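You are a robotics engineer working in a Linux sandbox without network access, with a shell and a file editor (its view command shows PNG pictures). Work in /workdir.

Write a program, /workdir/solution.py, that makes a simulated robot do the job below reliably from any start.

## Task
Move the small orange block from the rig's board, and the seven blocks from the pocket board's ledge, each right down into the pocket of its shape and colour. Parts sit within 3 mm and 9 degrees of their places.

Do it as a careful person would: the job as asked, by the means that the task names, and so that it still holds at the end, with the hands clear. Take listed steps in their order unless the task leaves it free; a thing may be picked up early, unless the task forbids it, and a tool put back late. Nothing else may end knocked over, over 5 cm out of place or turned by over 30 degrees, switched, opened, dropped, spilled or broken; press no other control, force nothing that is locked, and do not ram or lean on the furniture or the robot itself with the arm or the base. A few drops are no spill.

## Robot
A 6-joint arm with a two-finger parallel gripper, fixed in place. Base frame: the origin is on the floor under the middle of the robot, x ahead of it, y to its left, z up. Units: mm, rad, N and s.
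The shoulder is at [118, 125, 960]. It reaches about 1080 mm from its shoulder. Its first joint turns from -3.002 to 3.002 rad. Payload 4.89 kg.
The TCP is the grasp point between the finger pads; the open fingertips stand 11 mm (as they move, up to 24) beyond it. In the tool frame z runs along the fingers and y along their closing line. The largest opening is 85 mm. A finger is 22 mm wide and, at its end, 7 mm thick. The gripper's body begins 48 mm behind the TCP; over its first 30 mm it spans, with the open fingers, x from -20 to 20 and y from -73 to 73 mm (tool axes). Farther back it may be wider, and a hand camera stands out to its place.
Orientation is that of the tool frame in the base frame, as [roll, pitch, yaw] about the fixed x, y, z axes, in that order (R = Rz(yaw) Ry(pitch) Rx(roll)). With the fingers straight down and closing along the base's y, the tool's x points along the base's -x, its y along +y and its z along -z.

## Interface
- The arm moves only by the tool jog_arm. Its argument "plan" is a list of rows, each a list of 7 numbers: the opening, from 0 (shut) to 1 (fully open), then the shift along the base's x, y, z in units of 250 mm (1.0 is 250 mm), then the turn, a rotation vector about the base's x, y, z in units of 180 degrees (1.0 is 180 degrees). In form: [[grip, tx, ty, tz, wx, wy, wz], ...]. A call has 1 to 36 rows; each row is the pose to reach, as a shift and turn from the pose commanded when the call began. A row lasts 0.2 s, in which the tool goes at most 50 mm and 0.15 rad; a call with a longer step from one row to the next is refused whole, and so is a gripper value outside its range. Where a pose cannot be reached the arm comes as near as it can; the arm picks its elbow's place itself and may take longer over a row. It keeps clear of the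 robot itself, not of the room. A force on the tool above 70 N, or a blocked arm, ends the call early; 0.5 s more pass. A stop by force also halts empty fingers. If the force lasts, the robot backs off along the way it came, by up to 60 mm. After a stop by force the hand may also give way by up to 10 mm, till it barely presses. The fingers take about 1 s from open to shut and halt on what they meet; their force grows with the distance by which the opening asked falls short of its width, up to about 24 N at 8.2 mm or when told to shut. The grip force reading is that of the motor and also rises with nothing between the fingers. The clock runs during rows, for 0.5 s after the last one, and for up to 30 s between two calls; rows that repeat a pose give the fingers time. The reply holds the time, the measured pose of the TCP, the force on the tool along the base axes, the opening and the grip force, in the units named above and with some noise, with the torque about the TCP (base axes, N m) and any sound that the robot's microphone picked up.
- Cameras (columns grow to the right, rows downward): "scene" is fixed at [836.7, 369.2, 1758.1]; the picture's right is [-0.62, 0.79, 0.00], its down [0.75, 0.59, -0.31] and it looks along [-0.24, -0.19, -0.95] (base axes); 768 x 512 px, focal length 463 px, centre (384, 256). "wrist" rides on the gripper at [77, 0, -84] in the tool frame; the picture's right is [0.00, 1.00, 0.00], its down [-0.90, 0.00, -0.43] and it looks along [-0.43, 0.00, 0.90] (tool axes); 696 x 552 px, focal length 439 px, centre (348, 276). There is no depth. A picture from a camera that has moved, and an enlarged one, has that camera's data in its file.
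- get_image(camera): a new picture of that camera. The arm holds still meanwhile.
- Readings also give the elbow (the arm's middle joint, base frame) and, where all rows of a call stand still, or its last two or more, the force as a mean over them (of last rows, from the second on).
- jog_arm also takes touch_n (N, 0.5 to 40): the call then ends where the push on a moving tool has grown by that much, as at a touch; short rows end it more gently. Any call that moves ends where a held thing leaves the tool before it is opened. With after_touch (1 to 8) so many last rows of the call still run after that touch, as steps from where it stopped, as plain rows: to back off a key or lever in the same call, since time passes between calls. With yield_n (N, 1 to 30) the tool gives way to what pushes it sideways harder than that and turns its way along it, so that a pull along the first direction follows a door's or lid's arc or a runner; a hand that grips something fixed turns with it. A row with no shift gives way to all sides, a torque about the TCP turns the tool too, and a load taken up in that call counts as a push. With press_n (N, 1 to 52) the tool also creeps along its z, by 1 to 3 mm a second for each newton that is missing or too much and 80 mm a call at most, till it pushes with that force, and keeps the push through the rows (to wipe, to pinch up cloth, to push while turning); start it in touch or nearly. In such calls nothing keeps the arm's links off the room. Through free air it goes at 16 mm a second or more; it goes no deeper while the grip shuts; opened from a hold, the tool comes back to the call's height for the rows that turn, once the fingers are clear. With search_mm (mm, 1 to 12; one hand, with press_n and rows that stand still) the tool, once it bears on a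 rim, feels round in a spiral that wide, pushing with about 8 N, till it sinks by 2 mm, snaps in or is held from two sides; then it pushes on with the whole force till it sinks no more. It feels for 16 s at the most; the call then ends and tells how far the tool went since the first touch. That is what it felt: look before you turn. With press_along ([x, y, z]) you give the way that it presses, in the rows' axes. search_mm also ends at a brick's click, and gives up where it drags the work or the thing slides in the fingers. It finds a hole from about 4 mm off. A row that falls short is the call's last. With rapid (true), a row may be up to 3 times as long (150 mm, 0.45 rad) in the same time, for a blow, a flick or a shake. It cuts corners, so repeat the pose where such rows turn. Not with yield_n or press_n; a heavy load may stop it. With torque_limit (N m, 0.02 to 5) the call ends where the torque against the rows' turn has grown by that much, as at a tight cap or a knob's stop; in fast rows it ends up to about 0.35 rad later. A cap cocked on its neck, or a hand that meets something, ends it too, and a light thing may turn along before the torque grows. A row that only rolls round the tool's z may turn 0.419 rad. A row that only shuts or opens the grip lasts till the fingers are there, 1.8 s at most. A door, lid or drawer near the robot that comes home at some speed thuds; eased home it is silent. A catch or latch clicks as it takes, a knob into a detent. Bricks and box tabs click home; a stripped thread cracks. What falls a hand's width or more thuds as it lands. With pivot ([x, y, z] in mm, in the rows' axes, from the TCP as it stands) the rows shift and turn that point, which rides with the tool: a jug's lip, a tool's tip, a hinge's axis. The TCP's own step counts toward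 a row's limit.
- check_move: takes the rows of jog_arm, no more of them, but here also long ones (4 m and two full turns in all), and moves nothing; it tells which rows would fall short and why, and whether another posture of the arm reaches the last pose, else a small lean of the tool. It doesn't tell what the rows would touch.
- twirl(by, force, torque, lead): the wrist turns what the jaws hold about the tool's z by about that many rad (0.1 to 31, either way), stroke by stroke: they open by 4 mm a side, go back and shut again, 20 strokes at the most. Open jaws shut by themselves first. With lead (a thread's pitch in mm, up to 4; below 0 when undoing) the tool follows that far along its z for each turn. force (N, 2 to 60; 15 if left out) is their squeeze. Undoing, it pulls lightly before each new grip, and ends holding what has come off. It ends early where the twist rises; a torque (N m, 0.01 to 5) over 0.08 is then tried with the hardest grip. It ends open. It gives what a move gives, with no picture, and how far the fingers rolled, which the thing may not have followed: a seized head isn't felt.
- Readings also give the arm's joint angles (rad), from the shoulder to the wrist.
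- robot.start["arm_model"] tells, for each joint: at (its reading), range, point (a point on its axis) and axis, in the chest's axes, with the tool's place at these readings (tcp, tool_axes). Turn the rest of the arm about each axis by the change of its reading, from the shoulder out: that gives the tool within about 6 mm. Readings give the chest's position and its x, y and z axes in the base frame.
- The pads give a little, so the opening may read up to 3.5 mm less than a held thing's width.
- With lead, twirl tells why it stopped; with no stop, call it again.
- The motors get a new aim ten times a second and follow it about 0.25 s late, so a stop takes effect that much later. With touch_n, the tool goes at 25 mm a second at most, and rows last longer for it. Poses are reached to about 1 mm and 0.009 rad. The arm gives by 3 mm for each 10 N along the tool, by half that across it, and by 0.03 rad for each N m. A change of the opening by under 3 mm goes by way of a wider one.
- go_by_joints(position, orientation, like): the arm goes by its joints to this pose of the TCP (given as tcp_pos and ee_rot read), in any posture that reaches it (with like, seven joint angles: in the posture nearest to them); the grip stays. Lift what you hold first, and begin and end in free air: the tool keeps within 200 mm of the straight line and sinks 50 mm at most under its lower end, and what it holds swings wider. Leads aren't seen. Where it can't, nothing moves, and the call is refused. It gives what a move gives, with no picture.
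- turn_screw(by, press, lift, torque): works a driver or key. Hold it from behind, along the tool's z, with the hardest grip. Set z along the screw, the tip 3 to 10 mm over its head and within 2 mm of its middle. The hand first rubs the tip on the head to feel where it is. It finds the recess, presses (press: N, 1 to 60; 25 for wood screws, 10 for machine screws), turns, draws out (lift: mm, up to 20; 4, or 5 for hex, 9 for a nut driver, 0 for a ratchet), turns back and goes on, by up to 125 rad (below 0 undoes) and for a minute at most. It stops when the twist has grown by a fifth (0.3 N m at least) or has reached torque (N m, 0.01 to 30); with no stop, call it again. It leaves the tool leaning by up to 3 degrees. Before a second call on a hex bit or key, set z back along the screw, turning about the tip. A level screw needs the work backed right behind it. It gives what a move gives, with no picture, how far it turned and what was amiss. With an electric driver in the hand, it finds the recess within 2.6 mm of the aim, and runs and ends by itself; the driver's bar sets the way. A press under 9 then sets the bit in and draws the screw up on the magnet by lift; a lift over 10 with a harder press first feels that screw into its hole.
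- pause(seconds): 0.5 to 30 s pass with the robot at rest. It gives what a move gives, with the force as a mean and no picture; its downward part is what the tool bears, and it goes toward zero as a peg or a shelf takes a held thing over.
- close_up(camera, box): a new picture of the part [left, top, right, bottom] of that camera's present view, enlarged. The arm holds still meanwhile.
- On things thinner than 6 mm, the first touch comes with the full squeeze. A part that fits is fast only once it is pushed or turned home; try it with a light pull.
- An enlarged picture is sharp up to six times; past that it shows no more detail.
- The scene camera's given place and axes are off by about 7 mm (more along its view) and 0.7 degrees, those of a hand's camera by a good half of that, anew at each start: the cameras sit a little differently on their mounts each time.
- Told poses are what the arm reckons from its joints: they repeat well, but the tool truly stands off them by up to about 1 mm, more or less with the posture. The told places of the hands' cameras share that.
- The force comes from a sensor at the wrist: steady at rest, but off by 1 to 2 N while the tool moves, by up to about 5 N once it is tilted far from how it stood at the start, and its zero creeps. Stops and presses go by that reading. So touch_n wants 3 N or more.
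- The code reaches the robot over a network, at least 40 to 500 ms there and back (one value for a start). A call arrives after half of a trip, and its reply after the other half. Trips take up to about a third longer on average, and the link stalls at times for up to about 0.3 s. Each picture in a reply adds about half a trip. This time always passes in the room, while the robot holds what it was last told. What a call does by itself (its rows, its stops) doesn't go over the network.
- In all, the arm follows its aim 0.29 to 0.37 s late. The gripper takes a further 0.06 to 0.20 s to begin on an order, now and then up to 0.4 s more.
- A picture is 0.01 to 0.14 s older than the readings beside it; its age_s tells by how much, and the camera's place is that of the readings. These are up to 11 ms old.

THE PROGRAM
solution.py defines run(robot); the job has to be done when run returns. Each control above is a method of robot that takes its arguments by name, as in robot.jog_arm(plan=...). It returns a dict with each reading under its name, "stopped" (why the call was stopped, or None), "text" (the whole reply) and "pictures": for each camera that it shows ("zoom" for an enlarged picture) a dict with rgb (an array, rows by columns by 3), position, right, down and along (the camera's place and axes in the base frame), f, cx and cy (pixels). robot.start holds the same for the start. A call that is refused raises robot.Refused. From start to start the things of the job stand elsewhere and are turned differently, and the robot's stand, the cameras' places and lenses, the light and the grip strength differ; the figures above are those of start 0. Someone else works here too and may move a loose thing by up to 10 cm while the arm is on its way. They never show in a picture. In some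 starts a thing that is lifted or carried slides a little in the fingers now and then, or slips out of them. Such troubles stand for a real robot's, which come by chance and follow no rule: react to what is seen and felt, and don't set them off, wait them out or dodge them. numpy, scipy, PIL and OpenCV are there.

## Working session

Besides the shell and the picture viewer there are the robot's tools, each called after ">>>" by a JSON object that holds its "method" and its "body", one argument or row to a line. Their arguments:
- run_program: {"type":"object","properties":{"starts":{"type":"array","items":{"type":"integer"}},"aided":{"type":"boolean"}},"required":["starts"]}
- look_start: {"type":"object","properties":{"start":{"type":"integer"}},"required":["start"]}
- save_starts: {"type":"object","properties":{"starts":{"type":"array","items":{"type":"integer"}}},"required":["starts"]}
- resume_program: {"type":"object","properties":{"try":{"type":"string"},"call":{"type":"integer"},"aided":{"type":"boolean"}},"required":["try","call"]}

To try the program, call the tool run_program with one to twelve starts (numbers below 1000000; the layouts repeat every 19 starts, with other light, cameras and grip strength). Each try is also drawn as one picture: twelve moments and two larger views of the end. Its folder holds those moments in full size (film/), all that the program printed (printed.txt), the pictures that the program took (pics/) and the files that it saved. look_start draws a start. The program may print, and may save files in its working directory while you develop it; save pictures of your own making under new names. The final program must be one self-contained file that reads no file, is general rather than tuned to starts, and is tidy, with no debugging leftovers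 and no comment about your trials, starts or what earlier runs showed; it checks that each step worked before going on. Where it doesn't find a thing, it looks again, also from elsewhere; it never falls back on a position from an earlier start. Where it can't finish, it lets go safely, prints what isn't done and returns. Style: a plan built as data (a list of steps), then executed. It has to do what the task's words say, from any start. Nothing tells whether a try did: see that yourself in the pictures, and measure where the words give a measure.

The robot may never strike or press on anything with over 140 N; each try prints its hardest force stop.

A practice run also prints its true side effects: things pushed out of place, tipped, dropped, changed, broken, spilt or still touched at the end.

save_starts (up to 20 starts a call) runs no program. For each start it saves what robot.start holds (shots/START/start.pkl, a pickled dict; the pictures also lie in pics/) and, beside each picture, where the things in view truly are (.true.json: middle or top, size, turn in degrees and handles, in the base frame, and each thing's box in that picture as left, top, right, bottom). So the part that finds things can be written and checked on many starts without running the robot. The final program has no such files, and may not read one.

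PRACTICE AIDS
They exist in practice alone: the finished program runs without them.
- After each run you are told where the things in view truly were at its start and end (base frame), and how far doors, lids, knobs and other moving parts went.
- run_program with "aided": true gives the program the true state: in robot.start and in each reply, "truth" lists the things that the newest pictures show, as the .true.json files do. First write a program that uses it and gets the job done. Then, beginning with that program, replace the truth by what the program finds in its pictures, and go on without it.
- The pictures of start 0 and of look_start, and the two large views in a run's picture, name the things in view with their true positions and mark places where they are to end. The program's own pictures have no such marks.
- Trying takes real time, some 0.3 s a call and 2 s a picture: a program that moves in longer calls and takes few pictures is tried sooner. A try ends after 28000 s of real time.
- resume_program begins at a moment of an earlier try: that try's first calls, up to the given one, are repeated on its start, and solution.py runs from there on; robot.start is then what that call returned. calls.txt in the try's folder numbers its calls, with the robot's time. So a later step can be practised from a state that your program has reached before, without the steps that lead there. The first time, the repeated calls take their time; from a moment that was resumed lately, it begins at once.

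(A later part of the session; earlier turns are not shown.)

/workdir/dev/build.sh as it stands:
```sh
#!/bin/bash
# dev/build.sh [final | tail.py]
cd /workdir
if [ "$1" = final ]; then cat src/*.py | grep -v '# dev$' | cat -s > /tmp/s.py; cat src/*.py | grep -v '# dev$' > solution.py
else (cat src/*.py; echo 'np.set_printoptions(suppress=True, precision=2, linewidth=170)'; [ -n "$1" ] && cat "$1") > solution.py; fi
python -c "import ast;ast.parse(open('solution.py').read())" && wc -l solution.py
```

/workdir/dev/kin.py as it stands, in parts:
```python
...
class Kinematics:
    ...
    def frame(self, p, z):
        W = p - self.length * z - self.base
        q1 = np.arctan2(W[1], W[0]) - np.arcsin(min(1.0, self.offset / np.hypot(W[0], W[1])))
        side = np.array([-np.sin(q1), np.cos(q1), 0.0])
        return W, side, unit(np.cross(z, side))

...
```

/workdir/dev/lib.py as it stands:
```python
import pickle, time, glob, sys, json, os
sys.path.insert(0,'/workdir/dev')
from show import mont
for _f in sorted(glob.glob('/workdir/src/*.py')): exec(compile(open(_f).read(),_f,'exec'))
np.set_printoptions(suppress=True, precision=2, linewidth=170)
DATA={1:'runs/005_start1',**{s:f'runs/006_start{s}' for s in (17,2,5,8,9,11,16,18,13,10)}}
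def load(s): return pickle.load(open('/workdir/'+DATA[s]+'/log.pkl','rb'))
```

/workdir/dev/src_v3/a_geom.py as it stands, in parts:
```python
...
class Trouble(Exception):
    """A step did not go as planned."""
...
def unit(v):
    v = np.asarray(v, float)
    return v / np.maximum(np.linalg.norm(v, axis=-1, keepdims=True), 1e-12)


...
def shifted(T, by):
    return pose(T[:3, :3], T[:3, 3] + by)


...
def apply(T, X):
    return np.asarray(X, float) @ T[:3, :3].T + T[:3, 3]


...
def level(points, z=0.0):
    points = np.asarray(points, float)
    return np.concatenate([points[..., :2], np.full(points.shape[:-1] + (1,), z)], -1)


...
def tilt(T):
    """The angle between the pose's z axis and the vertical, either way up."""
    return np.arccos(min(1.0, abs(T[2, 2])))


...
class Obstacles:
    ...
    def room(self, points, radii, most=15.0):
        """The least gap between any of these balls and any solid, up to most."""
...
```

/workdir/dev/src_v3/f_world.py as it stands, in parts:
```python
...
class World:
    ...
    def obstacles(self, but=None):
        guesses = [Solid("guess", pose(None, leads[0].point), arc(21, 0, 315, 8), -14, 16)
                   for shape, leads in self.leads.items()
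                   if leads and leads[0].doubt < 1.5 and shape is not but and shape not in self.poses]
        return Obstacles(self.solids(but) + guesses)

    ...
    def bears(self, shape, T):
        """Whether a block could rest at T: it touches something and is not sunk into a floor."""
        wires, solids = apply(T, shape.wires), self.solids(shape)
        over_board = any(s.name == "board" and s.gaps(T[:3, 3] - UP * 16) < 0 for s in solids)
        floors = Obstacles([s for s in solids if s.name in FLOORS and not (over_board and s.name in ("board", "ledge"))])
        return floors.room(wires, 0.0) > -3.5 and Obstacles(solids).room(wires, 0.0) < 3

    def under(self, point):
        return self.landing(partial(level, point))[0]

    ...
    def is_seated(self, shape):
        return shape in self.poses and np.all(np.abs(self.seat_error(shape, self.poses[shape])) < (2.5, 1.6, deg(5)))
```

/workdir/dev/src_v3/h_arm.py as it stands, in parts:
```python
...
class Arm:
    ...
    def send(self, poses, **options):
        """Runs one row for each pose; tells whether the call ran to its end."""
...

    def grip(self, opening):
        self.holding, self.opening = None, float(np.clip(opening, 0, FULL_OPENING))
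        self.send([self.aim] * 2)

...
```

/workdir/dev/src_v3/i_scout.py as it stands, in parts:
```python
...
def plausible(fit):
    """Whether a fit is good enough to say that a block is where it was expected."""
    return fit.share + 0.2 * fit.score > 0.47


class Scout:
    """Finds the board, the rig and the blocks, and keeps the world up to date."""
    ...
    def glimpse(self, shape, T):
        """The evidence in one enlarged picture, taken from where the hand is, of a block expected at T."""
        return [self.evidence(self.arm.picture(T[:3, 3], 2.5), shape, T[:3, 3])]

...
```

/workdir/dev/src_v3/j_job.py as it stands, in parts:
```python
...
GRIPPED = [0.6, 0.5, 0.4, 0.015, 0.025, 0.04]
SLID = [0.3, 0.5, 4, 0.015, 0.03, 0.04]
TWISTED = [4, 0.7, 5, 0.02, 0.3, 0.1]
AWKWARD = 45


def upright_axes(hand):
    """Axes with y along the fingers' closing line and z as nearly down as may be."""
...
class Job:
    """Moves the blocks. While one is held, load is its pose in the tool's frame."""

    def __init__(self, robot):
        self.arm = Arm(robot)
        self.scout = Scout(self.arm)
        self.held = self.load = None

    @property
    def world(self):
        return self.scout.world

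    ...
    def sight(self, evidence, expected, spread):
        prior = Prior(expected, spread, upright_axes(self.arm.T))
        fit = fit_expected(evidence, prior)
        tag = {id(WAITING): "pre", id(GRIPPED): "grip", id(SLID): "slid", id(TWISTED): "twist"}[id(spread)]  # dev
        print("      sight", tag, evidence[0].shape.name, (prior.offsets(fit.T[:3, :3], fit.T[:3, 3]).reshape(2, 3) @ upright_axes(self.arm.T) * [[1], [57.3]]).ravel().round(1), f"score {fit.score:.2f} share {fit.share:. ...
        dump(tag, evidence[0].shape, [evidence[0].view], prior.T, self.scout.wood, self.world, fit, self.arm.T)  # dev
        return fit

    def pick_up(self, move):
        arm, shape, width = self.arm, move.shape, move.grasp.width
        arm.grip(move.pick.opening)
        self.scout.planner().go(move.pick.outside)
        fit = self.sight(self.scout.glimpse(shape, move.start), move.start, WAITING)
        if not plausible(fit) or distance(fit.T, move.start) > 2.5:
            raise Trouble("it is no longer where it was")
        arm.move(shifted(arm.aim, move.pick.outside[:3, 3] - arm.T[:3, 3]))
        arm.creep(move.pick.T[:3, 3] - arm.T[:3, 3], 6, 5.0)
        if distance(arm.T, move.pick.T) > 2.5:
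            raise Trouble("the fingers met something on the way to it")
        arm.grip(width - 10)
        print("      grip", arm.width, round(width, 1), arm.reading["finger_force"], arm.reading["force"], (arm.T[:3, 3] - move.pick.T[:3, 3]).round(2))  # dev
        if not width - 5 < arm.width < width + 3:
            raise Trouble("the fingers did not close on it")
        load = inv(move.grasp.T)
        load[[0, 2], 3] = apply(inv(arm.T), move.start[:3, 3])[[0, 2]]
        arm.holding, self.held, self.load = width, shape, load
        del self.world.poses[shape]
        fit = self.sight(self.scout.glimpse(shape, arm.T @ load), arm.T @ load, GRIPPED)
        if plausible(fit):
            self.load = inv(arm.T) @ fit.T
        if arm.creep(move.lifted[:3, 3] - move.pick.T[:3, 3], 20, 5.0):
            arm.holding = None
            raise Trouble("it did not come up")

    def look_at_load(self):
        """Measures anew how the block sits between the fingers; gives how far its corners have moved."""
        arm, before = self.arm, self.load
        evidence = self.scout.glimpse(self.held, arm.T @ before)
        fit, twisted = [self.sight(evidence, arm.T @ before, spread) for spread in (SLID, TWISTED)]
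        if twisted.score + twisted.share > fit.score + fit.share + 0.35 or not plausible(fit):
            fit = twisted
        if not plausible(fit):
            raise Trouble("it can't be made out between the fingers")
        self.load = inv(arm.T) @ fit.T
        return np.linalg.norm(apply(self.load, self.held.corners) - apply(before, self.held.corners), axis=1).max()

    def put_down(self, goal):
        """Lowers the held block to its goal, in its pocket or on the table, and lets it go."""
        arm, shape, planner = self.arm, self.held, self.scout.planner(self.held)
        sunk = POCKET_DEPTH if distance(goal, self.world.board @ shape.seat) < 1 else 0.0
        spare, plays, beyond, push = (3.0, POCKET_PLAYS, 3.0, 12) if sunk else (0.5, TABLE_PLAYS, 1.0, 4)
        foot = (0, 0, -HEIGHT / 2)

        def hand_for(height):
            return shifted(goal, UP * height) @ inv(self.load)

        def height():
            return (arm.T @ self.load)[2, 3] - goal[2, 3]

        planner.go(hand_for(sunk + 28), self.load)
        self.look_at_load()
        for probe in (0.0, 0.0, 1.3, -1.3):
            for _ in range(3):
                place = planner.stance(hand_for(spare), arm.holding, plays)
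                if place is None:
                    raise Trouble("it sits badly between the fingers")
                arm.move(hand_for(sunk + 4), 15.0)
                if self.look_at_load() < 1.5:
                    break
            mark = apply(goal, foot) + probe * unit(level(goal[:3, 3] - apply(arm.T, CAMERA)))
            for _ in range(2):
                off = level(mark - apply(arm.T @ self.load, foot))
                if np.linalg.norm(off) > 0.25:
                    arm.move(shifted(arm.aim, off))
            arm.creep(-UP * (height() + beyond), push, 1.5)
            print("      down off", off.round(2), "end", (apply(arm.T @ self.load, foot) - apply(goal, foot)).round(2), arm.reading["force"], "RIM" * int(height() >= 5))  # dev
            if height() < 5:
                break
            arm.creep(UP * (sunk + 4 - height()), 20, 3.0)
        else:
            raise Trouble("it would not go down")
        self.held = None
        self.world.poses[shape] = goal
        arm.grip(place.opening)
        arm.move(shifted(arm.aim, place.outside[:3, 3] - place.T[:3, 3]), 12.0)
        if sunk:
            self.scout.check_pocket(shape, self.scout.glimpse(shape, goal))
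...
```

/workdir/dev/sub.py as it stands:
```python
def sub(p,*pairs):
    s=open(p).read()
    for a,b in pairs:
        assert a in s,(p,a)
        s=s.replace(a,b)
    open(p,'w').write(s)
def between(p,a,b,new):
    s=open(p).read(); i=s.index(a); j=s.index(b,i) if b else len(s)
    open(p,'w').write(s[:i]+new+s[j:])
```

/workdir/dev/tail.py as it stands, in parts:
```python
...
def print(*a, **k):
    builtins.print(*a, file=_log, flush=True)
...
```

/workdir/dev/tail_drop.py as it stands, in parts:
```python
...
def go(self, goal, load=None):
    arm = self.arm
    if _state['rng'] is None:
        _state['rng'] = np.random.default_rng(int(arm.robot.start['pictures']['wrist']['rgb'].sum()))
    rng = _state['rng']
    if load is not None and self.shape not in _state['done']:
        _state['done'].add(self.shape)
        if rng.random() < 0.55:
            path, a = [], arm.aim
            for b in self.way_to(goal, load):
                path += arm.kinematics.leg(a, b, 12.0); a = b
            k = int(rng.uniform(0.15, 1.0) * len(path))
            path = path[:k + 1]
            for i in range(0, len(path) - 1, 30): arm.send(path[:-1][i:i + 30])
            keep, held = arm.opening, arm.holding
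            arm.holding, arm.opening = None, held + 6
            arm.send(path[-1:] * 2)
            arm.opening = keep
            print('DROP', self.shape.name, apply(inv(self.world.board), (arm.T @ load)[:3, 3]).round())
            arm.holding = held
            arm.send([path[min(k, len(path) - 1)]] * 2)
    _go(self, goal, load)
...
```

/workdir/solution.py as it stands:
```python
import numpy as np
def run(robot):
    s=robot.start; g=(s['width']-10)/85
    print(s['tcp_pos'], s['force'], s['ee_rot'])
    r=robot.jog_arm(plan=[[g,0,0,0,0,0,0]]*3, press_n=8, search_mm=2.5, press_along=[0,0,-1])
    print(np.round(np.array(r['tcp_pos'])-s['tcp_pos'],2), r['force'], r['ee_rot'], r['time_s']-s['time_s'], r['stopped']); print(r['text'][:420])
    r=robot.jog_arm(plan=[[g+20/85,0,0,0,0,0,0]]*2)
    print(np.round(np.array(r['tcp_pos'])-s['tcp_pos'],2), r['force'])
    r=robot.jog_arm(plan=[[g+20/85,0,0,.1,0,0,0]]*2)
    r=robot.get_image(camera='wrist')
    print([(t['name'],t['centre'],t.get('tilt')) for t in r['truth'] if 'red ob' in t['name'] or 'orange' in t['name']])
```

```bash
cd /workdir && grep -h -A1 "sight slid" runs/013*/log.txt runs/011*/log.txt | grep -v '^--' | python -c "
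import sys,re
L=sys.stdin.read().splitlines()
rows=[]
for a,b in zip(L,L[1:]):
    if 'sight slid' in a and 'sight twist' in b:
        sa,ha=map(float,re.findall(r'score (\S+) share (\S+)',a)[0]); sb,hb=map(float,re.findall(r'score (\S+) share (\S+)',b)[0])
        rows.append((sb+hb-sa-ha,a.strip(),b.strip()))
rows.sort(reverse=True)
print(len(rows))
for r in rows[:14]: print(round(r[0],2),r[1],'|',r[2][12:])
"
```

```text
318
0.47 sight slid white [-0.   0.1 -9.8  0.1  1.7  0.3] score 0.69 share 0.44 | white [ -1.7   0.1 -25.2   0.1   9.3   0.5] score 0.96 share 0.64
0.41 sight slid purple [ 0.1 -0.   9.8 -0.   0.   0.3] score 0.81 share 0.71 | purple [ 0.9 -0.1  9.4  0.   7.  -0. ] score 0.98 share 0.95
0.38 sight slid yellow [-0.   0.1 -0.8  0.1 -0.7 -0.9] score 0.23 share 0.75 | yellow [-3.8  0.5  0.3 -0.  -5.6 -1.6] score 0.44 share 0.92
0.3 sight slid red [-0.1  0.  -0.3  0.   0.9  0.1] score 1.48 share 0.81 | red [-1.1  0.   0.9 -0.1  2.9  0. ] score 1.65 share 0.94
0.26 sight slid orange [-0.1 -0.4 -1.6 -0.2 -0.6 -0.2] score 0.90 share 0.77 | orange [-0.3 -0.5 -2.5 -0.3 -4.1 -0.5] score 0.99 share 0.94
0.25 sight slid purple [-0.1 -0.  -0.1 -0.3  0.6 -0.4] score 1.06 share 0.80 | purple [-0.9  0.   1.   0.3  2.5  0.3] score 1.21 share 0.90
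0.21 sight slid white [ 0.  -0.1  0.1  0.   1.  -0.7] score 0.23 share 0.75 | white [-3.   0.2 -7.6 -0.   3.9  2.5] score 0.56 share 0.63
0.2 sight slid purple [ 0.   0.1  3.9  0.1  1.2 -0. ] score 1.11 share 0.81 | purple [-0.3  0.1  4.3  0.2  3.4  0. ] score 1.19 share 0.93
0.2 sight slid green [-0.1 -0.1 -0.1 -0.1 -0.4  0.1] score 1.18 share 0.84 | green [-1.5 -0.2  1.8 -0.2  3.7  0.4] score 1.26 share 0.96
0.19 sight slid yellow [-0.  -0.1 -0.1 -0.2  0.3 -0.3] score 0.79 share 0.77 | yellow [-1.2  0.1  1.7  0.2  2.7 -1. ] score 0.88 share 0.87
0.19 sight slid purple [-0.   0.   0.1 -0.2 -0.7 -0.2] score 1.06 share 0.90 | purple [-1.1  0.1  1.5  0.3  2.   0.4] score 1.23 share 0.92
0.18 sight slid purple [ 0.   0.   0.1 -0.3 -0.1  0.5] score 0.87 share 0.78 | purple [-1.1 -0.   1.3 -0.3  4.1  0.8] score 0.91 share 0.92
0.18 sight slid purple [ 0.1  0.2  5.4 -0.   1.1  0.7] score 1.08 share 0.78 | purple [ 0.3  0.1  5.3 -0.1  4.8  0.8] score 1.16 share 0.88
0.17 sight slid purple [-0.  -0.1 -0.4 -0.3 -0.4  0. ] score 0.98 share 0.84 | purple [-1.3  0.1  1.1 -0.   3.9 -0.6] score 1.04 share 0.95
```

```bash
cd /workdir && grep -n -B3 -A28 "move white" runs/013_start35/log.txt | cut -c1-170 | head -90; grep -l "yellow \[-3.8" runs/01[13]*/log.txt;  grep -h -B8 -A8 "yellow \[-3.8" runs/01[13]*/log.txt; grep -h -B8 -A8 "purple \[ 0.9 -0.1  9.4" runs/01[13]*/log.txt
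```

```text
129-      seat pink [ 0.19 -0.42  0.01] score 0.88 share 0.95
130-Done: seat the pink block.
131-   fit white [  29.4 -117.4   -6.7] tilt 89 score 1.41 share 0.88  
132:   move white w 32.0 cost 39 71 pitch 49 -> -40 open 50 flip False t=493
133-      sight pre white [-0.2  0.4  0.2  0.1 -0.2 -0.1] score 1.55 share 0.97
134-      grip 31.9 32.0 33.9 [-0.8, 1.5, 1.0] [-0.46  0.03 -0.17]
135-      sight grip white [ 0.  -0.1  0.1 -0.   0.1  0.4] score 1.26 share 0.67
136-      sight slid white [ 0.  -0.1  0.1  0.   1.  -0.7] score 0.23 share 0.75
137-      sight twist white [-3.   0.2 -7.6 -0.   3.9  2.5] score 0.56 share 0.63
138-      sight slid white [-0.   0.1 -9.8  0.1  1.7  0.3] score 0.69 share 0.44
139-      sight twist white [ -1.7   0.1 -25.2   0.1   9.3   0.5] score 0.96 share 0.64
140-The white block: it sits badly between the fingers.
141-      stop: stopped in row 12: the force on the tool changed by as much as was asked; the commanded pose now lies on the row's line, as far along as the tool got 31.9
142-   fit white [  40.4 -169.5   -2.1] tilt 1 score 1.04 share 0.90  
143:   move white w 18.0 cost 6 12 pitch -1 -> 0 open 36 flip False t=541
144-      sight pre white [ 0.2  0.1 -0.  -0.2 -0.4  0.2] score 0.91 share 0.97
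145-      grip 17.9 18.0 34.0 [0.1, 0.8, 0.8] [ 0.28  0.23 -0.01]
146-      sight grip white [-0.3  0.1 -0.1 -0.2 -0.6  1. ] score 0.38 share 0.90
147-      sight slid white [ 0.   0.   0.  -0.  -0.1 -0.1] score 0.72 share 0.86
148-      sight twist white [ 0.1  0.  -0.1 -0.1 -0.1 -0.2] score 0.72 share 0.86
149-      sight slid white [ 0.  -0.1  0.4 -0.   0.1  0.2] score 0.65 share 0.86
150-      sight twist white [ 0.2 -0.1  0.2 -0.1  0.1  0.2] score 0.64 share 0.87
151-      down off [-0.31 -0.27  0.  ] end [ 0.11 -0.03 -0.47] [-0.1, 0.8, 5.0] 
152-      seat white [ 0.28 -0.82  0.02] score 0.61 share 0.94
153-Done: seat the white block.
154-      seat orange [0.27 0.05 0.  ] score 1.10 share 0.89
155-      seat red [ 0.23 -0.6   0.01] score 1.08 share 0.91
156-      seat white [0.31 0.06 0.01] score 0.63 share 0.82
157-      seat pink [ 0.22 -0.21  0.03] score 1.12 share 0.85
158-      seat green [ 0.34 -0.64  0.02] score 1.14 share 0.83
159-      seat blue [ 0.21 -0.34  0.01] score 1.08 share 0.90
160-      seat yellow [ 0.23 -0.09  0.01] score 1.06 share 0.92
161-      seat purple [ 0.38 -0.02  0.01] score 0.99 share 0.89
162-Done: check the pockets.
163-Done: take the hand away.
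164-All the blocks are in their pockets.
165-RESULT seated 8 real 999s cpu 35
runs/013_start37/log.txt
      seat pink [ 0.17 -0.7   0.02] score 0.98 share 0.93
Done: seat the pink block.
   fit yellow [   6.  -123.9   -6.5] tilt 88 score 1.66 share 0.93  
   move yellow w 19.4 cost 29 95 pitch 46 -> -40 open 31 flip False t=300
      sight pre yellow [ 0.3 -0.1  0.   0.1  0.3  1. ] score 1.09 share 0.98
      grip 19.6 19.4 27.9 [-1.7, 0.4, 1.3] [-0.23  0.33  0.41]
      sight grip yellow [ 0.5 -0.4 -0.1 -0.4 -0.3  0.5] score 0.79 share 0.94
      sight slid yellow [-0.   0.1 -0.8  0.1 -0.7 -0.9] score 0.23 share 0.75
      sight twist yellow [-3.8  0.5  0.3 -0.  -5.6 -1.6] score 0.44 share 0.92
      sight slid yellow [ 0.  -0.   0.2  0.  -0.  -0.3] score 0.64 share 0.94
      sight twist yellow [ 0.1  0.   0.2  0.   0.  -0.4] score 0.64 share 0.94
      down off [-0.02  0.45  0.  ] end [ 0.55  0.27 -0.38] [0.9, -1.9, 2.7] 
   fit yellow [  -2.3 -168.8   -3.1] tilt 1 score 1.35 share 0.97  
   move yellow w 19.4 cost 6 11 pitch -1 -> 0 open 37 flip False t=337
      sight pre yellow [-0.2 -0.1  0.  -0.3 -0.2  0. ] score 1.25 share 0.99
      grip 19.6 19.4 28.2 [0.0, -0.5, 0.9] [-0.14  0.38  0.07]
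      sight grip yellow [-0.  -0.2  0.  -0.2 -0.3  0.7] score 1.13 share 0.89
Done: seat the yellow block.
   fit white [  57.5 -191.8   -2. ] tilt 1 score 1.04 share 0.88  
   fit purple [  10.  -143.8   -2.4] tilt 1 score 1.33 share 0.94  
   move purple w 22.0 cost 6 14 pitch -0 -> 0 open 40 flip False t=256
      sight pre purple [ 0.2 -0.2  0.1  0.6 -0.9  0.1] score 1.24 share 0.99
      grip 22.1 22.0 32.8 [-0.2, 0.0, 0.9] [ 0.07 -0.05 -0.19]
      sight grip purple [ 0.1 -0.3  0.2 -0.2 -0.7 -0.8] score 1.13 share 0.88
      sight slid purple [ 0.1 -0.   9.8 -0.   0.   0.3] score 0.81 share 0.71
      sight twist purple [ 0.9 -0.1  9.4  0.   7.  -0. ] score 0.98 share 0.95
      sight slid purple [-0.  -0.1  0.2 -0.   0.1  0.1] score 1.20 share 0.96
      sight twist purple [-0.4 -0.1  0.6  0.1  0.2  0.2] score 1.22 share 0.97
      down off [-0.07 -0.65  0.  ] end [ 0.13  0.11 -0.03] [-1.1, 2.0, 7.7] 
      seat purple [ 0.1  -0.9   0.02] score 0.93 share 0.94
Done: seat the purple block.
   fit white [  57.9 -191.6   -2.9] tilt 1 score 1.01 share 0.87  
   move white w 18.0 cost 6 14 pitch -0 -> 0 open 36 flip False t=301
      sight pre white [-0.2  0.1 -0.1 -0.5 -0.7  0.1] score 0.98 share 0.97
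```

```bash
cd /workdir && ls runs/013_start35/ | grep white; cat dev/t18.py; cat dev/t14.py; cat dev/t12.py
```

```text
d003_fit_white.pkl
d057_fit_white.pkl
d066_fit_white.pkl
d067_fit_white.pkl
d075_fit_white.pkl
d076_pre_white.pkl
d077_grip_white.pkl
d078_slid_white.pkl
d080_slid_white.pkl
d082_fit_white.pkl
d083_pre_white.pkl
d084_grip_white.pkl
d085_slid_white.pkl
d087_slid_white.pkl
from t12 import *
ims=[]
for f in sys.argv[1:]:
    d=pickle.load(open(f,'rb')); T=d['fit'][0]; sh=S[d['shape']]; W=world_of(d)
    for v in views_of(d):
        c=v.project(T[:3,3]); r=40*v.scale(T[:3,3])
        M=np.array([[150/r,0,150-c[0]*150/r],[0,150/r,150-c[1]*150/r]])
        im=cv2.warpAffine(v.rgb,M,(300,300),flags=cv2.INTER_CUBIC)
        inner=im[135:165,135:165].reshape(-1,3); lg=np.log(np.median(inner,0)+10.)
        print(os.path.basename(f),np.median(inner,0),'tint',(lg-d['wood'])@OPPONENTS.T,'wood',np.exp(d['wood'])-10,d['fit'][1:])
        im=((im/255.)**.7*255).astype(np.uint8)
        e=Evidence(v,sh,T[:3,3],d['wood'],W.solids(sh))
        for p in v.project(apply(T,e.contour(T)[0])): cv2.circle(im,tuple((M@[*p,1]).round().astype(int).tolist()),1,(0,255,0),-1)
        vote=cv2.resize(((e.vote[16:-16,16:-16]+1)*127).astype(np.uint8),(300,300))
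        ims.append(np.vstack([im,np.dstack([vote]*3)]))
cv2.imwrite('/workdir/dev/v.png',np.hstack(ims)[...,::-1])
from t12 import *
def ev_of(d):
    W=world_of(d); sh=S[d['shape']]
    return [Evidence(v,sh,d['near'][:3,3],d['wood'],W.solids(sh)) for v in views_of(d)]
if __name__=='__main__':
  for run in sys.argv[1:]:
    print(run)
    for f in sorted(glob.glob(run+'/d*_loose_*.pkl')):
        d=pickle.load(open(f,'rb')); ev=ev_of(d); E=d['near']; H=d['hand']
        y=H[:3,1]; z=unit(-UP-y*(-UP@y)); axes=np.column_stack([np.cross(y,z),y,z])
        out=[]
        for sp in ([4,0.7,4,0.02,0.25,0.1],[0.3,0.5,4,0.015,0.03,0.04]):
            pr=Prior(E,sp,axes); fit=fit_expected(ev,pr)
            o=(pr.offsets(fit.T[:3,:3],fit.T[:3,3]).reshape(2,3)@axes*[[1],[57.3]]).ravel()
            out.append(f"x{o[0]:5.1f} y{o[1]:5.1f} z{o[2]:5.1f} p{o[4]:5.1f} s{fit.score:5.2f} {fit.share:.2f}")
        print(f"  {os.path.basename(f)[:4]} {d['shape']:7}",' | '.join(out))
from lib import *
from t11 import setup
S={s.name:s for s in SHAPES}
def world_of(d):
    W=World(d['board'],d['corner']); W.poses={S[n]:T for n,T in d['poses'].items()}; return W
def views_of(d):
    out=[]
    for v in d['views']:
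        V=View.__new__(View); V.__dict__.update(v); V.log=np.log(V.rgb.astype(np.float32)+10)
        fs=[]
        for f in v['fingers']:
            F=Solid.__new__(Solid); F.__dict__.update(f); fs.append(F)
        V.fingers=fs; out.append(V)
    return out
if __name__=='__main__':
    arm,_=setup(9)
    f=sorted(glob.glob('/workdir/runs/010_start9/d*_fit_green.pkl'))[-1]; d=pickle.load(open(f,'rb')); W=world_of(d); sh=S['green']; T=d['fit'][0]
    print({s.name:apply(inv(W.board),P[:3,3]) for s,P in W.poses.items()})
    pl=Planner(arm,W,sh)
    gs=side_grasps(sh,True)
    print(sorted({(round(g.width,1),round(g.cost)) for g in gs})[:20])
    for g in sorted(gs,key=lambda g:g.cost)[:12]:
        hand=T@g.T
        print(round(g.width,1),round(g.cost,1),'pick',pl.room(hand,g.width),[round(pl.room(W.board@sh.seat@tw@g.T,g.width),1) for tw in sh.twins])
```

```bash
cd /workdir/dev && python t18.py ../runs/013_start35/d077_grip_white.pkl ../runs/013_start35/d078_slid_white.pkl ../runs/013_start35/d080_slid_white.pkl
```

```text
d077_grip_white.pkl [114.  98.  83.] tint [-0.18 -0.32 -0.16] wood [171.68 122.2   72.84] (np.float32(1.2603859), np.float64(0.6716191836732511))
d078_slid_white.pkl [47. 39. 32.] tint [-0.17 -0.31 -0.94] wood [171.68 122.2   72.84] (np.float32(0.22766459), np.float64(0.7482087445186021))
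d080_slid_white.pkl [33. 28. 23.] tint [-0.19 -0.33 -1.2 ] wood [171.68 122.2   72.84] (np.float32(0.6885898), np.float64(0.43765096480735105))
```

View /workdir/dev/v.png

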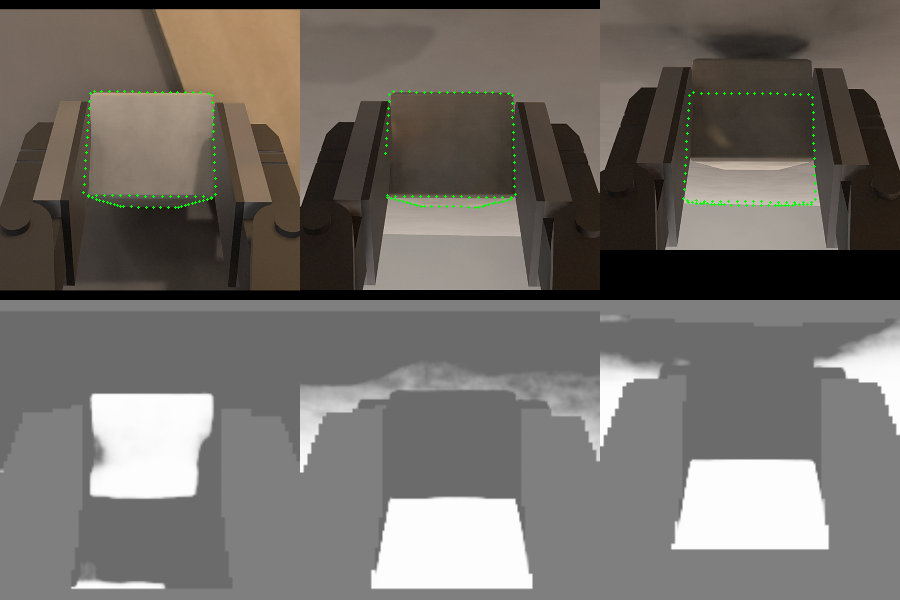

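```bash
cd /workdir && cp -r src dev/src_v3b && python - <<'EOF'
exec(open('dev/sub.py').read())
sub('src/j_job.py',
("""TWISTED = [4, 0.7, 5, 0.02, 0.3, 0.1]
AWKWARD = 45
""","""TWISTED = [4, 0.7, 5, 0.02, 0.3, 0.1]
# The ways in which a carried block may have shifted, each with the lead that its fit needs to be believed.
SHIFTS = [(SLID, 0.0), (GRIPPED, 0.15), (TWISTED, 0.35)]
AWKWARD = 45
"""),
('''    """Moves the blocks. While one is held, load is its pose in the tool's frame."""''',
 '''    """Moves the blocks. While one is held, load is its pose in the tool's frame and gripped what that was at first."""'''),
("        self.held = self.load = None\n","        self.held = self.load = self.gripped = None\n"),
("arm.holding, self.held, self.load = width, shape, load\n","arm.holding, self.held, self.load, self.gripped = width, shape, load, load\n"),
)
between('src/j_job.py',"    def look_at_load(self):","    def put_down(",'''    def look_at_load(self):
        """Measures anew how the block sits between the fingers; gives how far its corners have moved."""
        arm, before, options = self.arm, self.load, []
        evidence = self.scout.glimpse(self.held, arm.T @ before)
        for spread, lead in SHIFTS:
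            fit = self.sight(evidence, arm.T @ before, spread)
            load = inv(arm.T) @ fit.T
            drawn_in = self.gripped[2, 3] - load[2, 3]
            if plausible(fit) and drawn_in < 3:
                options.append((fit.score + fit.share - lead, load))
        if not options:
            raise Trouble("it can't be made out between the fingers")
        self.load = max(options, key=lambda option: option[0])[1]
        return np.linalg.norm(apply(self.load, self.held.corners) - apply(before, self.held.corners), axis=1).max()

''')
sub('src/j_job.py',
("(3.0, POCKET_PLAYS, 3.0, 12)","(3.0, POCKET_PLAYS, 3.0, 10)"),
("for probe in (0.0, 0.0, 1.3, -1.3):","for spiral in (2.5, 4.0, 4.0):"),
("""            mark = apply(goal, foot) + probe * unit(level(goal[:3, 3] - apply(arm.T, CAMERA)))
""",""),
("off = level(mark - apply(arm.T @ self.load, foot))","off = level(apply(goal, foot) - apply(arm.T @ self.load, foot))"),
("""            if height() < 5:
                break
""","""            if sunk and 5 <= height() < sunk + 3:
                arm.feel(spiral)
                print("      felt", (apply(arm.T @ self.load, foot) - apply(goal, foot)).round(2), arm.reading["force"], arm.reading["text"][:150].replace("\\n", " "), "RIM")  # dev
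            if height() < 5:
                break
"""))
sub('src/h_arm.py',
('''    def grip(self, opening):''','''    def feel(self, spiral):
        """Bears down lightly and feels round in a spiral of this width until the held block sinks."""
        self.send([self.aim] * 3, press_n=8, search_mm=spiral, press_along=[0, 0, -1])
        self.aim = self.T

    def grip(self, opening):'''))
EOF
sed -n '/def put_down/,/def let_go/p' src/j_job.py
```

```text
    def put_down(self, goal):
        """Lowers the held block to its goal, in its pocket or on the table, and lets it go."""
        arm, shape, planner = self.arm, self.held, self.scout.planner(self.held)
        sunk = POCKET_DEPTH if distance(goal, self.world.board @ shape.seat) < 1 else 0.0
        spare, plays, beyond, push = (3.0, POCKET_PLAYS, 3.0, 10) if sunk else (0.5, TABLE_PLAYS, 1.0, 4)
        foot = (0, 0, -HEIGHT / 2)

        def hand_for(height):
            return shifted(goal, UP * height) @ inv(self.load)

        def height():
            return (arm.T @ self.load)[2, 3] - goal[2, 3]

        planner.go(hand_for(sunk + 28), self.load)
        self.look_at_load()
        for spiral in (2.5, 4.0, 4.0):
            for _ in range(3):
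                place = planner.stance(hand_for(spare), arm.holding, plays)
                if place is None:
                    raise Trouble("it sits badly between the fingers")
                arm.move(hand_for(sunk + 4), 15.0)
                if self.look_at_load() < 1.5:
                    break
            for _ in range(2):
                off = level(apply(goal, foot) - apply(arm.T @ self.load, foot))
                if np.linalg.norm(off) > 0.25:
                    arm.move(shifted(arm.aim, off))
            arm.creep(-UP * (height() + beyond), push, 1.5)
            print("      down off", off.round(2), "end", (apply(arm.T @ self.load, foot) - apply(goal, foot)).round(2), arm.reading["force"], "RIM" * int(height() >= 5))  # dev
            if sunk and 5 <= height() < sunk + 3:
                arm.feel(spiral)
                print("      felt", (apply(arm.T @ self.load, foot) - apply(goal, foot)).round(2), arm.reading["force"], arm.reading["text"][:150].replace("\n", " "), "RIM")  # dev
            if height() < 5:
                break
            arm.creep(UP * (sunk + 4 - height()), 20, 3.0)
        else:
            raise Trouble("it would not go down")
        self.held = None
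        self.world.poses[shape] = goal
        arm.grip(place.opening)
        arm.move(shifted(arm.aim, place.outside[:3, 3] - place.T[:3, 3]), 12.0)
        if sunk:
            self.scout.check_pocket(shape, self.scout.glimpse(shape, goal))

    def let_go(self):
```

```bash
cd /workdir && cat dev/tail_drop.py > dev/tail_both.py && cat >> dev/tail_both.py <<'EOF'

import sys
_locate = Scout.locate
_moved = dict(rng=None, done=set())
def locate(self, shape):
    T = _locate(self, shape)
    if sys._getframe(1).f_code.co_name != 'seat' or shape in _moved['done'] or self.world.is_seated(shape):
        return T
    if _moved['rng'] is None:
        _moved['rng'] = np.random.default_rng(1 + int(self.arm.robot.start['pictures']['wrist']['rgb'].sum()))
    rng = _moved['rng']
    _moved['done'].add(shape)
    if rng.random() < 0.35 and tilt(T) < 0.1:
        for _ in range(200):
            a, r = rng.uniform(0, 6.28), rng.uniform(5, 100)
            F = shifted(T, [r * np.cos(a), r * np.sin(a), 0])
            F[:3, 3] = self.world.under(F[:3, 3]) + UP * 0.3
            if self.world.bears(shape, F) and self.world.obstacles(shape).room(apply(F, shape.corners[len(shape.outline):]), 0.0) > 8:
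                print('DROP moved', shape.name, apply(inv(self.world.board), T[:3, 3]).round(), '->believed', apply(inv(self.world.board), F[:3, 3]).round())
                self.world.poses[shape] = F
                return F
    return T
Scout.locate = locate
EOF
sed -i 's/rng.random() < 0.55/rng.random() < 0.4/' dev/tail_both.py; dev/build.sh dev/tail_both.py
```

```text
1687 solution.py
```

>>> {"method": "run_program", "body": {
  "starts": [1,4,7,35,10,14],
  "aided": true
}}

```text
start 1: the program ran to its end; ended at 599 s after 358 calls; force stops 0; side effects: none; picture: runs/017_start1/film.png
truly, at the start (base frame, mm): small orange block middle [674.0, 526.0, 833.0], turned 15.0 degrees; green six-sided block middle [355.0, 420.0, 773.0], turned 115.0 degrees; blue round block middle [391.0, 374.0, 773.0], turned 54.0 degrees; red oblong block middle [426.0, 409.0, 773.0], turned 178.0 degrees; yellow diamond block middle [430.0, 316.0, 773.0], turned 65.0 degrees; purple five-sided block middle [570.0, 339.0, 779.0], turned -70.0 degrees; white tapered block middle [539.0, 231.0, 773.0], turned 135.0 degrees; pink half-round block middle [495.0, 186.0, 773.0], turned -158.0 degrees; red reject tray middle [534.0, 518.0, 774.0], turned -45.0 degrees; green pass tray middle [480.0, 572.0, 774.0], turned -45.0 degrees; undersize washer middle [276.0, 670.0, 765.0], turned -45.0 degrees; large washer middle [304.0, 700.0, 765.0], turned -45.0 degrees; blue goods tray middle [261.0, 714.0, 771.0], turned -45.0 degrees; hex nut middle [508.0, 709.0, 823.0], turned -32.0 degrees
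truly, at the end (base frame, mm): small orange block middle [638.0, 423.0, 777.0], turned 45.0 degrees; green six-sided block middle [641.0, 346.0, 777.0], turned 90.0 degrees; blue round block middle [717.0, 344.0, 777.0], turned 34.0 degrees; red oblong block middle [562.0, 426.0, 777.0], turned -171.0 degrees; yellow diamond block middle [677.0, 383.0, 777.0], turned 105.0 degrees; purple five-sided block middle [679.0, 308.0, 777.0], turned 46.0 degrees; white tapered block middle [598.0, 463.0, 777.0], turned 135.0 degrees; pink half-round block middle [601.0, 387.0, 777.0], turned 74.0 degrees; red reject tray middle [534.0, 518.0, 774.0], turned -45.0 degrees; flat digital scale tare button middle [819.0, 191.0, 779.0], slid to -0.0 (shut 0.0, open 2.0); green pass tray middle [480.0, 572.0, 774.0], turned -45.0 degrees; flat digital scale middle [841.0, 290.0, 769.0], turned -45.0 degrees
truly, parts that move: flat digital scale tare button slides from 0 (shut) to 2 (open) mm: -0 at the start, -0 to -0 on the way, -0 at the end
seated 8

start 4: the program ran to its end; ended at 563 s after 361 calls; force stops 0; side effects: none; picture: runs/017_start4/film.png
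truly, at the start (base frame, mm): small orange block middle [726.0, 462.0, 833.0], turned -51.0 degrees; green six-sided block middle [405.0, 279.0, 773.0], turned -154.0 degrees; blue round block middle [453.0, 369.0, 779.0], turned -60.0 degrees; red oblong block middle [605.0, 248.0, 779.0], turned 45.0 degrees; yellow diamond block middle [561.0, 166.0, 773.0], turned -93.0 degrees; purple five-sided block middle [529.0, 210.0, 773.0], turned -110.0 degrees; white tapered block middle [590.0, 102.0, 773.0], turned -135.0 degrees; pink half-round block middle [531.0, 104.0, 773.0], turned 14.0 degrees; flat digital scale tare button middle [855.0, 84.0, 779.0], slid to -0.0 (shut 0.0, open 2.0); brass hex nut middle [933.0, -14.0, 785.0], turned -43.0 degrees; M8 thread gauge middle [933.0, -14.0, 777.0], turned -43.0 degrees
truly, at the end (base frame, mm): small orange block middle [673.0, 317.0, 777.0], turned -45.0 degrees; green six-sided block middle [676.0, 241.0, 777.0], turned -150.0 degrees; blue round block middle [752.0, 238.0, 777.0], turned -76.0 degrees; red oblong block middle [597.0, 320.0, 777.0], turned 9.0 degrees; yellow diamond block middle [712.0, 278.0, 777.0], turned -74.0 degrees; purple five-sided block middle [715.0, 202.0, 777.0], turned -134.0 degrees; white tapered block middle [634.0, 357.0, 777.0], turned 135.0 degrees; pink half-round block middle [636.0, 280.0, 777.0], turned -106.0 degrees; red reject tray middle [570.0, 412.0, 774.0], turned -45.0 degrees; flat digital scale tare button middle [855.0, 84.0, 779.0], slid to -0.0 (shut 0.0, open 2.0); green pass tray middle [515.0, 466.0, 774.0], turned -45.0 degrees; flat digital scale middle [877.0, 184.0, 769.0], turned -45.0 degrees
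truly, parts that move: flat digital scale tare button slides from 0 (shut) to 2 (open) mm: -0 at the start, -0 to -0 on the way, -0 at the end
seated 8

start 7: the program ran to its end; ended at 615 s after 390 calls; force stops 0; side effects: none; picture: runs/017_start7/film.png
truly, at the start (base frame, mm): small orange block middle [684.0, 539.0, 833.0], turned -16.0 degrees; green six-sided block middle [356.0, 363.0, 773.0], turned 16.0 degrees; blue round block middle [469.0, 417.0, 779.0], turned -114.0 degrees; red oblong block middle [462.0, 315.0, 773.0], turned -64.0 degrees; yellow diamond block middle [549.0, 271.0, 773.0], turned -172.0 degrees; purple five-sided block middle [582.0, 345.0, 779.0], turned -57.0 degrees; white tapered block middle [517.0, 207.0, 773.0], turned 23.0 degrees; pink half-round block middle [607.0, 143.0, 773.0], turned 39.0 degrees; red reject tray middle [570.0, 482.0, 774.0], turned -45.0 degrees; green pass tray middle [515.0, 537.0, 774.0], turned -45.0 degrees; hex nut middle [535.0, 683.0, 823.0], turned -32.0 degrees; small washer middle [559.0, 679.0, 821.0], turned -44.0 degrees; short hex bolt middle [585.0, 680.0, 826.0], turned 149.0 degrees; long hex bolt middle [537.0, 700.0, 825.0], turned 52.0 degrees; short hex bolt middle [572.0, 696.0, 826.0], turned 150.0 degrees; short hex bolt middle [587.0, 702.0, 826.0], turned -115.0 degrees
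truly, at the end (base frame, mm): small orange block middle [674.0, 388.0, 777.0], turned -45.0 degrees; green six-sided block middle [676.0, 312.0, 777.0], turned 150.0 degrees; blue round block middle [753.0, 308.0, 777.0], turned -126.0 degrees; red oblong block middle [596.0, 391.0, 777.0], turned 10.0 degrees; yellow diamond block middle [713.0, 348.0, 777.0], turned 106.0 degrees; purple five-sided block middle [715.0, 272.0, 777.0], turned 45.0 degrees; white tapered block middle [634.0, 427.0, 777.0], turned 134.0 degrees; pink half-round block middle [636.0, 350.0, 777.0], turned -106.0 degrees; red reject tray middle [570.0, 482.0, 774.0], turned -45.0 degrees; green pass tray middle [515.0, 537.0, 774.0], turned -45.0 degrees; flat digital scale middle [877.0, 255.0, 769.0], turned -45.0 degrees
truly, parts that move: flat digital scale tare button slides from 0 (shut) to 2 (open) mm: -0 at the start, -0 to -0 on the way, -0 at the end
seated 8

start 35: the program ran to its end; ended at 578 s after 308 calls; force stops 0; side effects: none; picture: runs/017_start35/film.png
truly, at the start (base frame, mm): small orange block middle [681.0, 531.0, 833.0], turned -70.0 degrees; green six-sided block middle [322.0, 467.0, 773.0], turned -24.0 degrees; blue round block middle [436.0, 492.0, 779.0], turned 74.0 degrees; red oblong block middle [484.0, 305.0, 773.0], turned 101.0 degrees; yellow diamond block middle [459.0, 396.0, 773.0], turned -100.0 degrees; purple five-sided block middle [557.0, 357.0, 779.0], turned -48.0 degrees; white tapered block middle [577.0, 281.0, 769.0], turned -153.0 degrees; pink half-round block middle [579.0, 227.0, 773.0], turned 34.0 degrees; undersize washer middle [276.0, 670.0, 765.0], turned -45.0 degrees; black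 hex nut middle [250.0, 698.0, 767.0], turned -25.0 degrees; large washer middle [304.0, 700.0, 765.0], turned -45.0 degrees; blue goods tray middle [262.0, 714.0, 771.0], turned -45.0 degrees; thin hex bolt middle [218.0, 725.0, 768.0], turned 33.0 degrees; green pass tray middle [480.0, 572.0, 774.0], turned -45.0 degrees; long hex bolt middle [247.0, 757.0, 769.0], turned 55.0 degrees; red reject tray middle [535.0, 518.0, 774.0], turned -45.0 degrees
truly, at the end (base frame, mm): small orange block middle [638.0, 423.0, 777.0], turned -45.0 degrees; green six-sided block middle [640.0, 346.0, 777.0], turned -30.0 degrees; blue round block middle [717.0, 344.0, 777.0], turned 56.0 degrees; red oblong block middle [562.0, 426.0, 777.0], turned -170.0 degrees; yellow diamond block middle [678.0, 383.0, 777.0], turned -75.0 degrees; purple five-sided block middle [680.0, 307.0, 777.0], turned 45.0 degrees; white tapered block middle [598.0, 462.0, 777.0], turned -44.0 degrees; pink half-round block middle [601.0, 386.0, 777.0], turned -106.0 degrees; red reject tray middle [535.0, 518.0, 774.0], turned -45.0 degrees; flat digital scale tare button middle [820.0, 190.0, 779.0], slid to -0.0 (shut 0.0, open 2.0); green pass tray middle [480.0, 572.0, 774.0], turned -45.0 degrees; flat digital scale middle [841.0, 290.0, 769.0], turned -45.0 degrees
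truly, parts that move: flat digital scale tare button slides from 0 (shut) to 2 (open) mm: -0 at the start, -0 to -0 on the way, -0 at the end
seated 8

start 10: the program ran to its end; ended at 543 s after 378 calls; force stops 0; side effects: none; picture: runs/017_start10/film.png
truly, at the start (base frame, mm): small orange block middle [532.0, 559.0, 833.0], turned -99.0 degrees; green six-sided block middle [263.0, 418.0, 773.0], turned 66.0 degrees; blue round block middle [383.0, 482.0, 779.0], turned -152.0 degrees; red oblong block middle [336.0, 380.0, 773.0], turned -98.0 degrees; yellow diamond block middle [363.0, 344.0, 773.0], turned -134.0 degrees; purple five-sided block middle [390.0, 302.0, 773.0], turned -167.0 degrees; white tapered block middle [325.0, 304.0, 773.0], turned 131.0 degrees; pink half-round block middle [524.0, 192.0, 773.0], turned 19.0 degrees; black hex nut middle [179.0, 698.0, 767.0], turned -25.0 degrees; undersize washer middle [206.0, 670.0, 765.0], turned -45.0 degrees; thin hex bolt middle [147.0, 725.0, 768.0], turned 33.0 degrees; blue goods tray middle [191.0, 714.0, 771.0], turned -45.0 degrees; large washer middle [233.0, 700.0, 765.0], turned -45.0 degrees; long hex bolt middle [176.0, 757.0, 769.0], turned 55.0 degrees; pen middle [53.0, 831.0, 765.0], turned -49.0 degrees; clear lot key middle [181.0, 844.0, 804.0], slid to -0.0 (shut 0.0, open 4.0)
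truly, at the end (base frame, mm): small orange block middle [567.0, 423.0, 777.0], turned -135.0 degrees; green six-sided block middle [570.0, 346.0, 777.0], turned 30.0 degrees; blue round block middle [646.0, 343.0, 777.0], turned -54.0 degrees; red oblong block middle [491.0, 425.0, 777.0], turned -171.0 degrees; yellow diamond block middle [607.0, 383.0, 777.0], turned -75.0 degrees; purple five-sided block middle [608.0, 308.0, 777.0], turned 45.0 degrees; white tapered block middle [528.0, 463.0, 777.0], turned 134.0 degrees; pink half-round block middle [530.0, 386.0, 777.0], turned -106.0 degrees; red reject tray middle [464.0, 518.0, 774.0], turned -45.0 degrees; flat digital scale tare button middle [749.0, 190.0, 779.0], slid to -0.0 (shut 0.0, open 2.0); green pass tray middle [409.0, 572.0, 774.0], turned -45.0 degrees; flat digital scale middle [771.0, 290.0, 769.0], turned -45.0 degrees
truly, parts that move: clear lot key slides from 0 (shut) to 4 (open) mm: -0 at the start, -0 to -0 on the way, -0 at the end; flat digital scale tare button slides from 0 (shut) to 2 (open) mm: -0 at the start, -0 to -0 on the way, -0 at the end
seated 8

start 14: the program ran to its end; ended at 544 s after 374 calls; force stops 0; side effects: none; picture: runs/017_start14/film.png
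truly, at the start (base frame, mm): small orange block middle [734.0, 490.0, 833.0], turned 46.0 degrees; green six-sided block middle [364.0, 466.0, 773.0], turned 88.0 degrees; blue round block middle [572.0, 356.0, 779.0], turned -69.0 degrees; red oblong block middle [412.0, 300.0, 773.0], turned -90.0 degrees; yellow diamond block middle [485.0, 338.0, 773.0], turned -53.0 degrees; purple five-sided block middle [537.0, 255.0, 773.0], turned -46.0 degrees; white tapered block middle [613.0, 167.0, 773.0], turned -169.0 degrees; pink half-round block middle [685.0, 121.0, 773.0], turned 35.0 degrees; red reject tray middle [570.0, 482.0, 774.0], turned -45.0 degrees; green pass tray middle [515.0, 537.0, 774.0], turned -45.0 degrees
truly, at the end (base frame, mm): small orange block middle [673.0, 388.0, 777.0], turned 45.0 degrees; green six-sided block middle [676.0, 311.0, 777.0], turned 90.0 degrees; blue round block middle [752.0, 308.0, 777.0], turned -81.0 degrees; red oblong block middle [597.0, 391.0, 777.0], turned -169.0 degrees; yellow diamond block middle [712.0, 348.0, 777.0], turned -75.0 degrees; purple five-sided block middle [716.0, 272.0, 777.0], turned 44.0 degrees; white tapered block middle [634.0, 427.0, 777.0], turned 136.0 degrees; pink half-round block middle [637.0, 351.0, 777.0], turned -106.0 degrees; red reject tray middle [570.0, 482.0, 774.0], turned -45.0 degrees; flat digital scale tare button middle [855.0, 155.0, 779.0], slid to -0.0 (shut 0.0, open 2.0); green pass tray middle [515.0, 537.0, 774.0], turned -45.0 degrees; flat digital scale middle [877.0, 255.0, 769.0], turned -45.0 degrees
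truly, parts that move: flat digital scale tare button slides from 0 (shut) to 2 (open) mm: -0 at the start, -0 to -0 on the way, -0 at the end
seated 8
```

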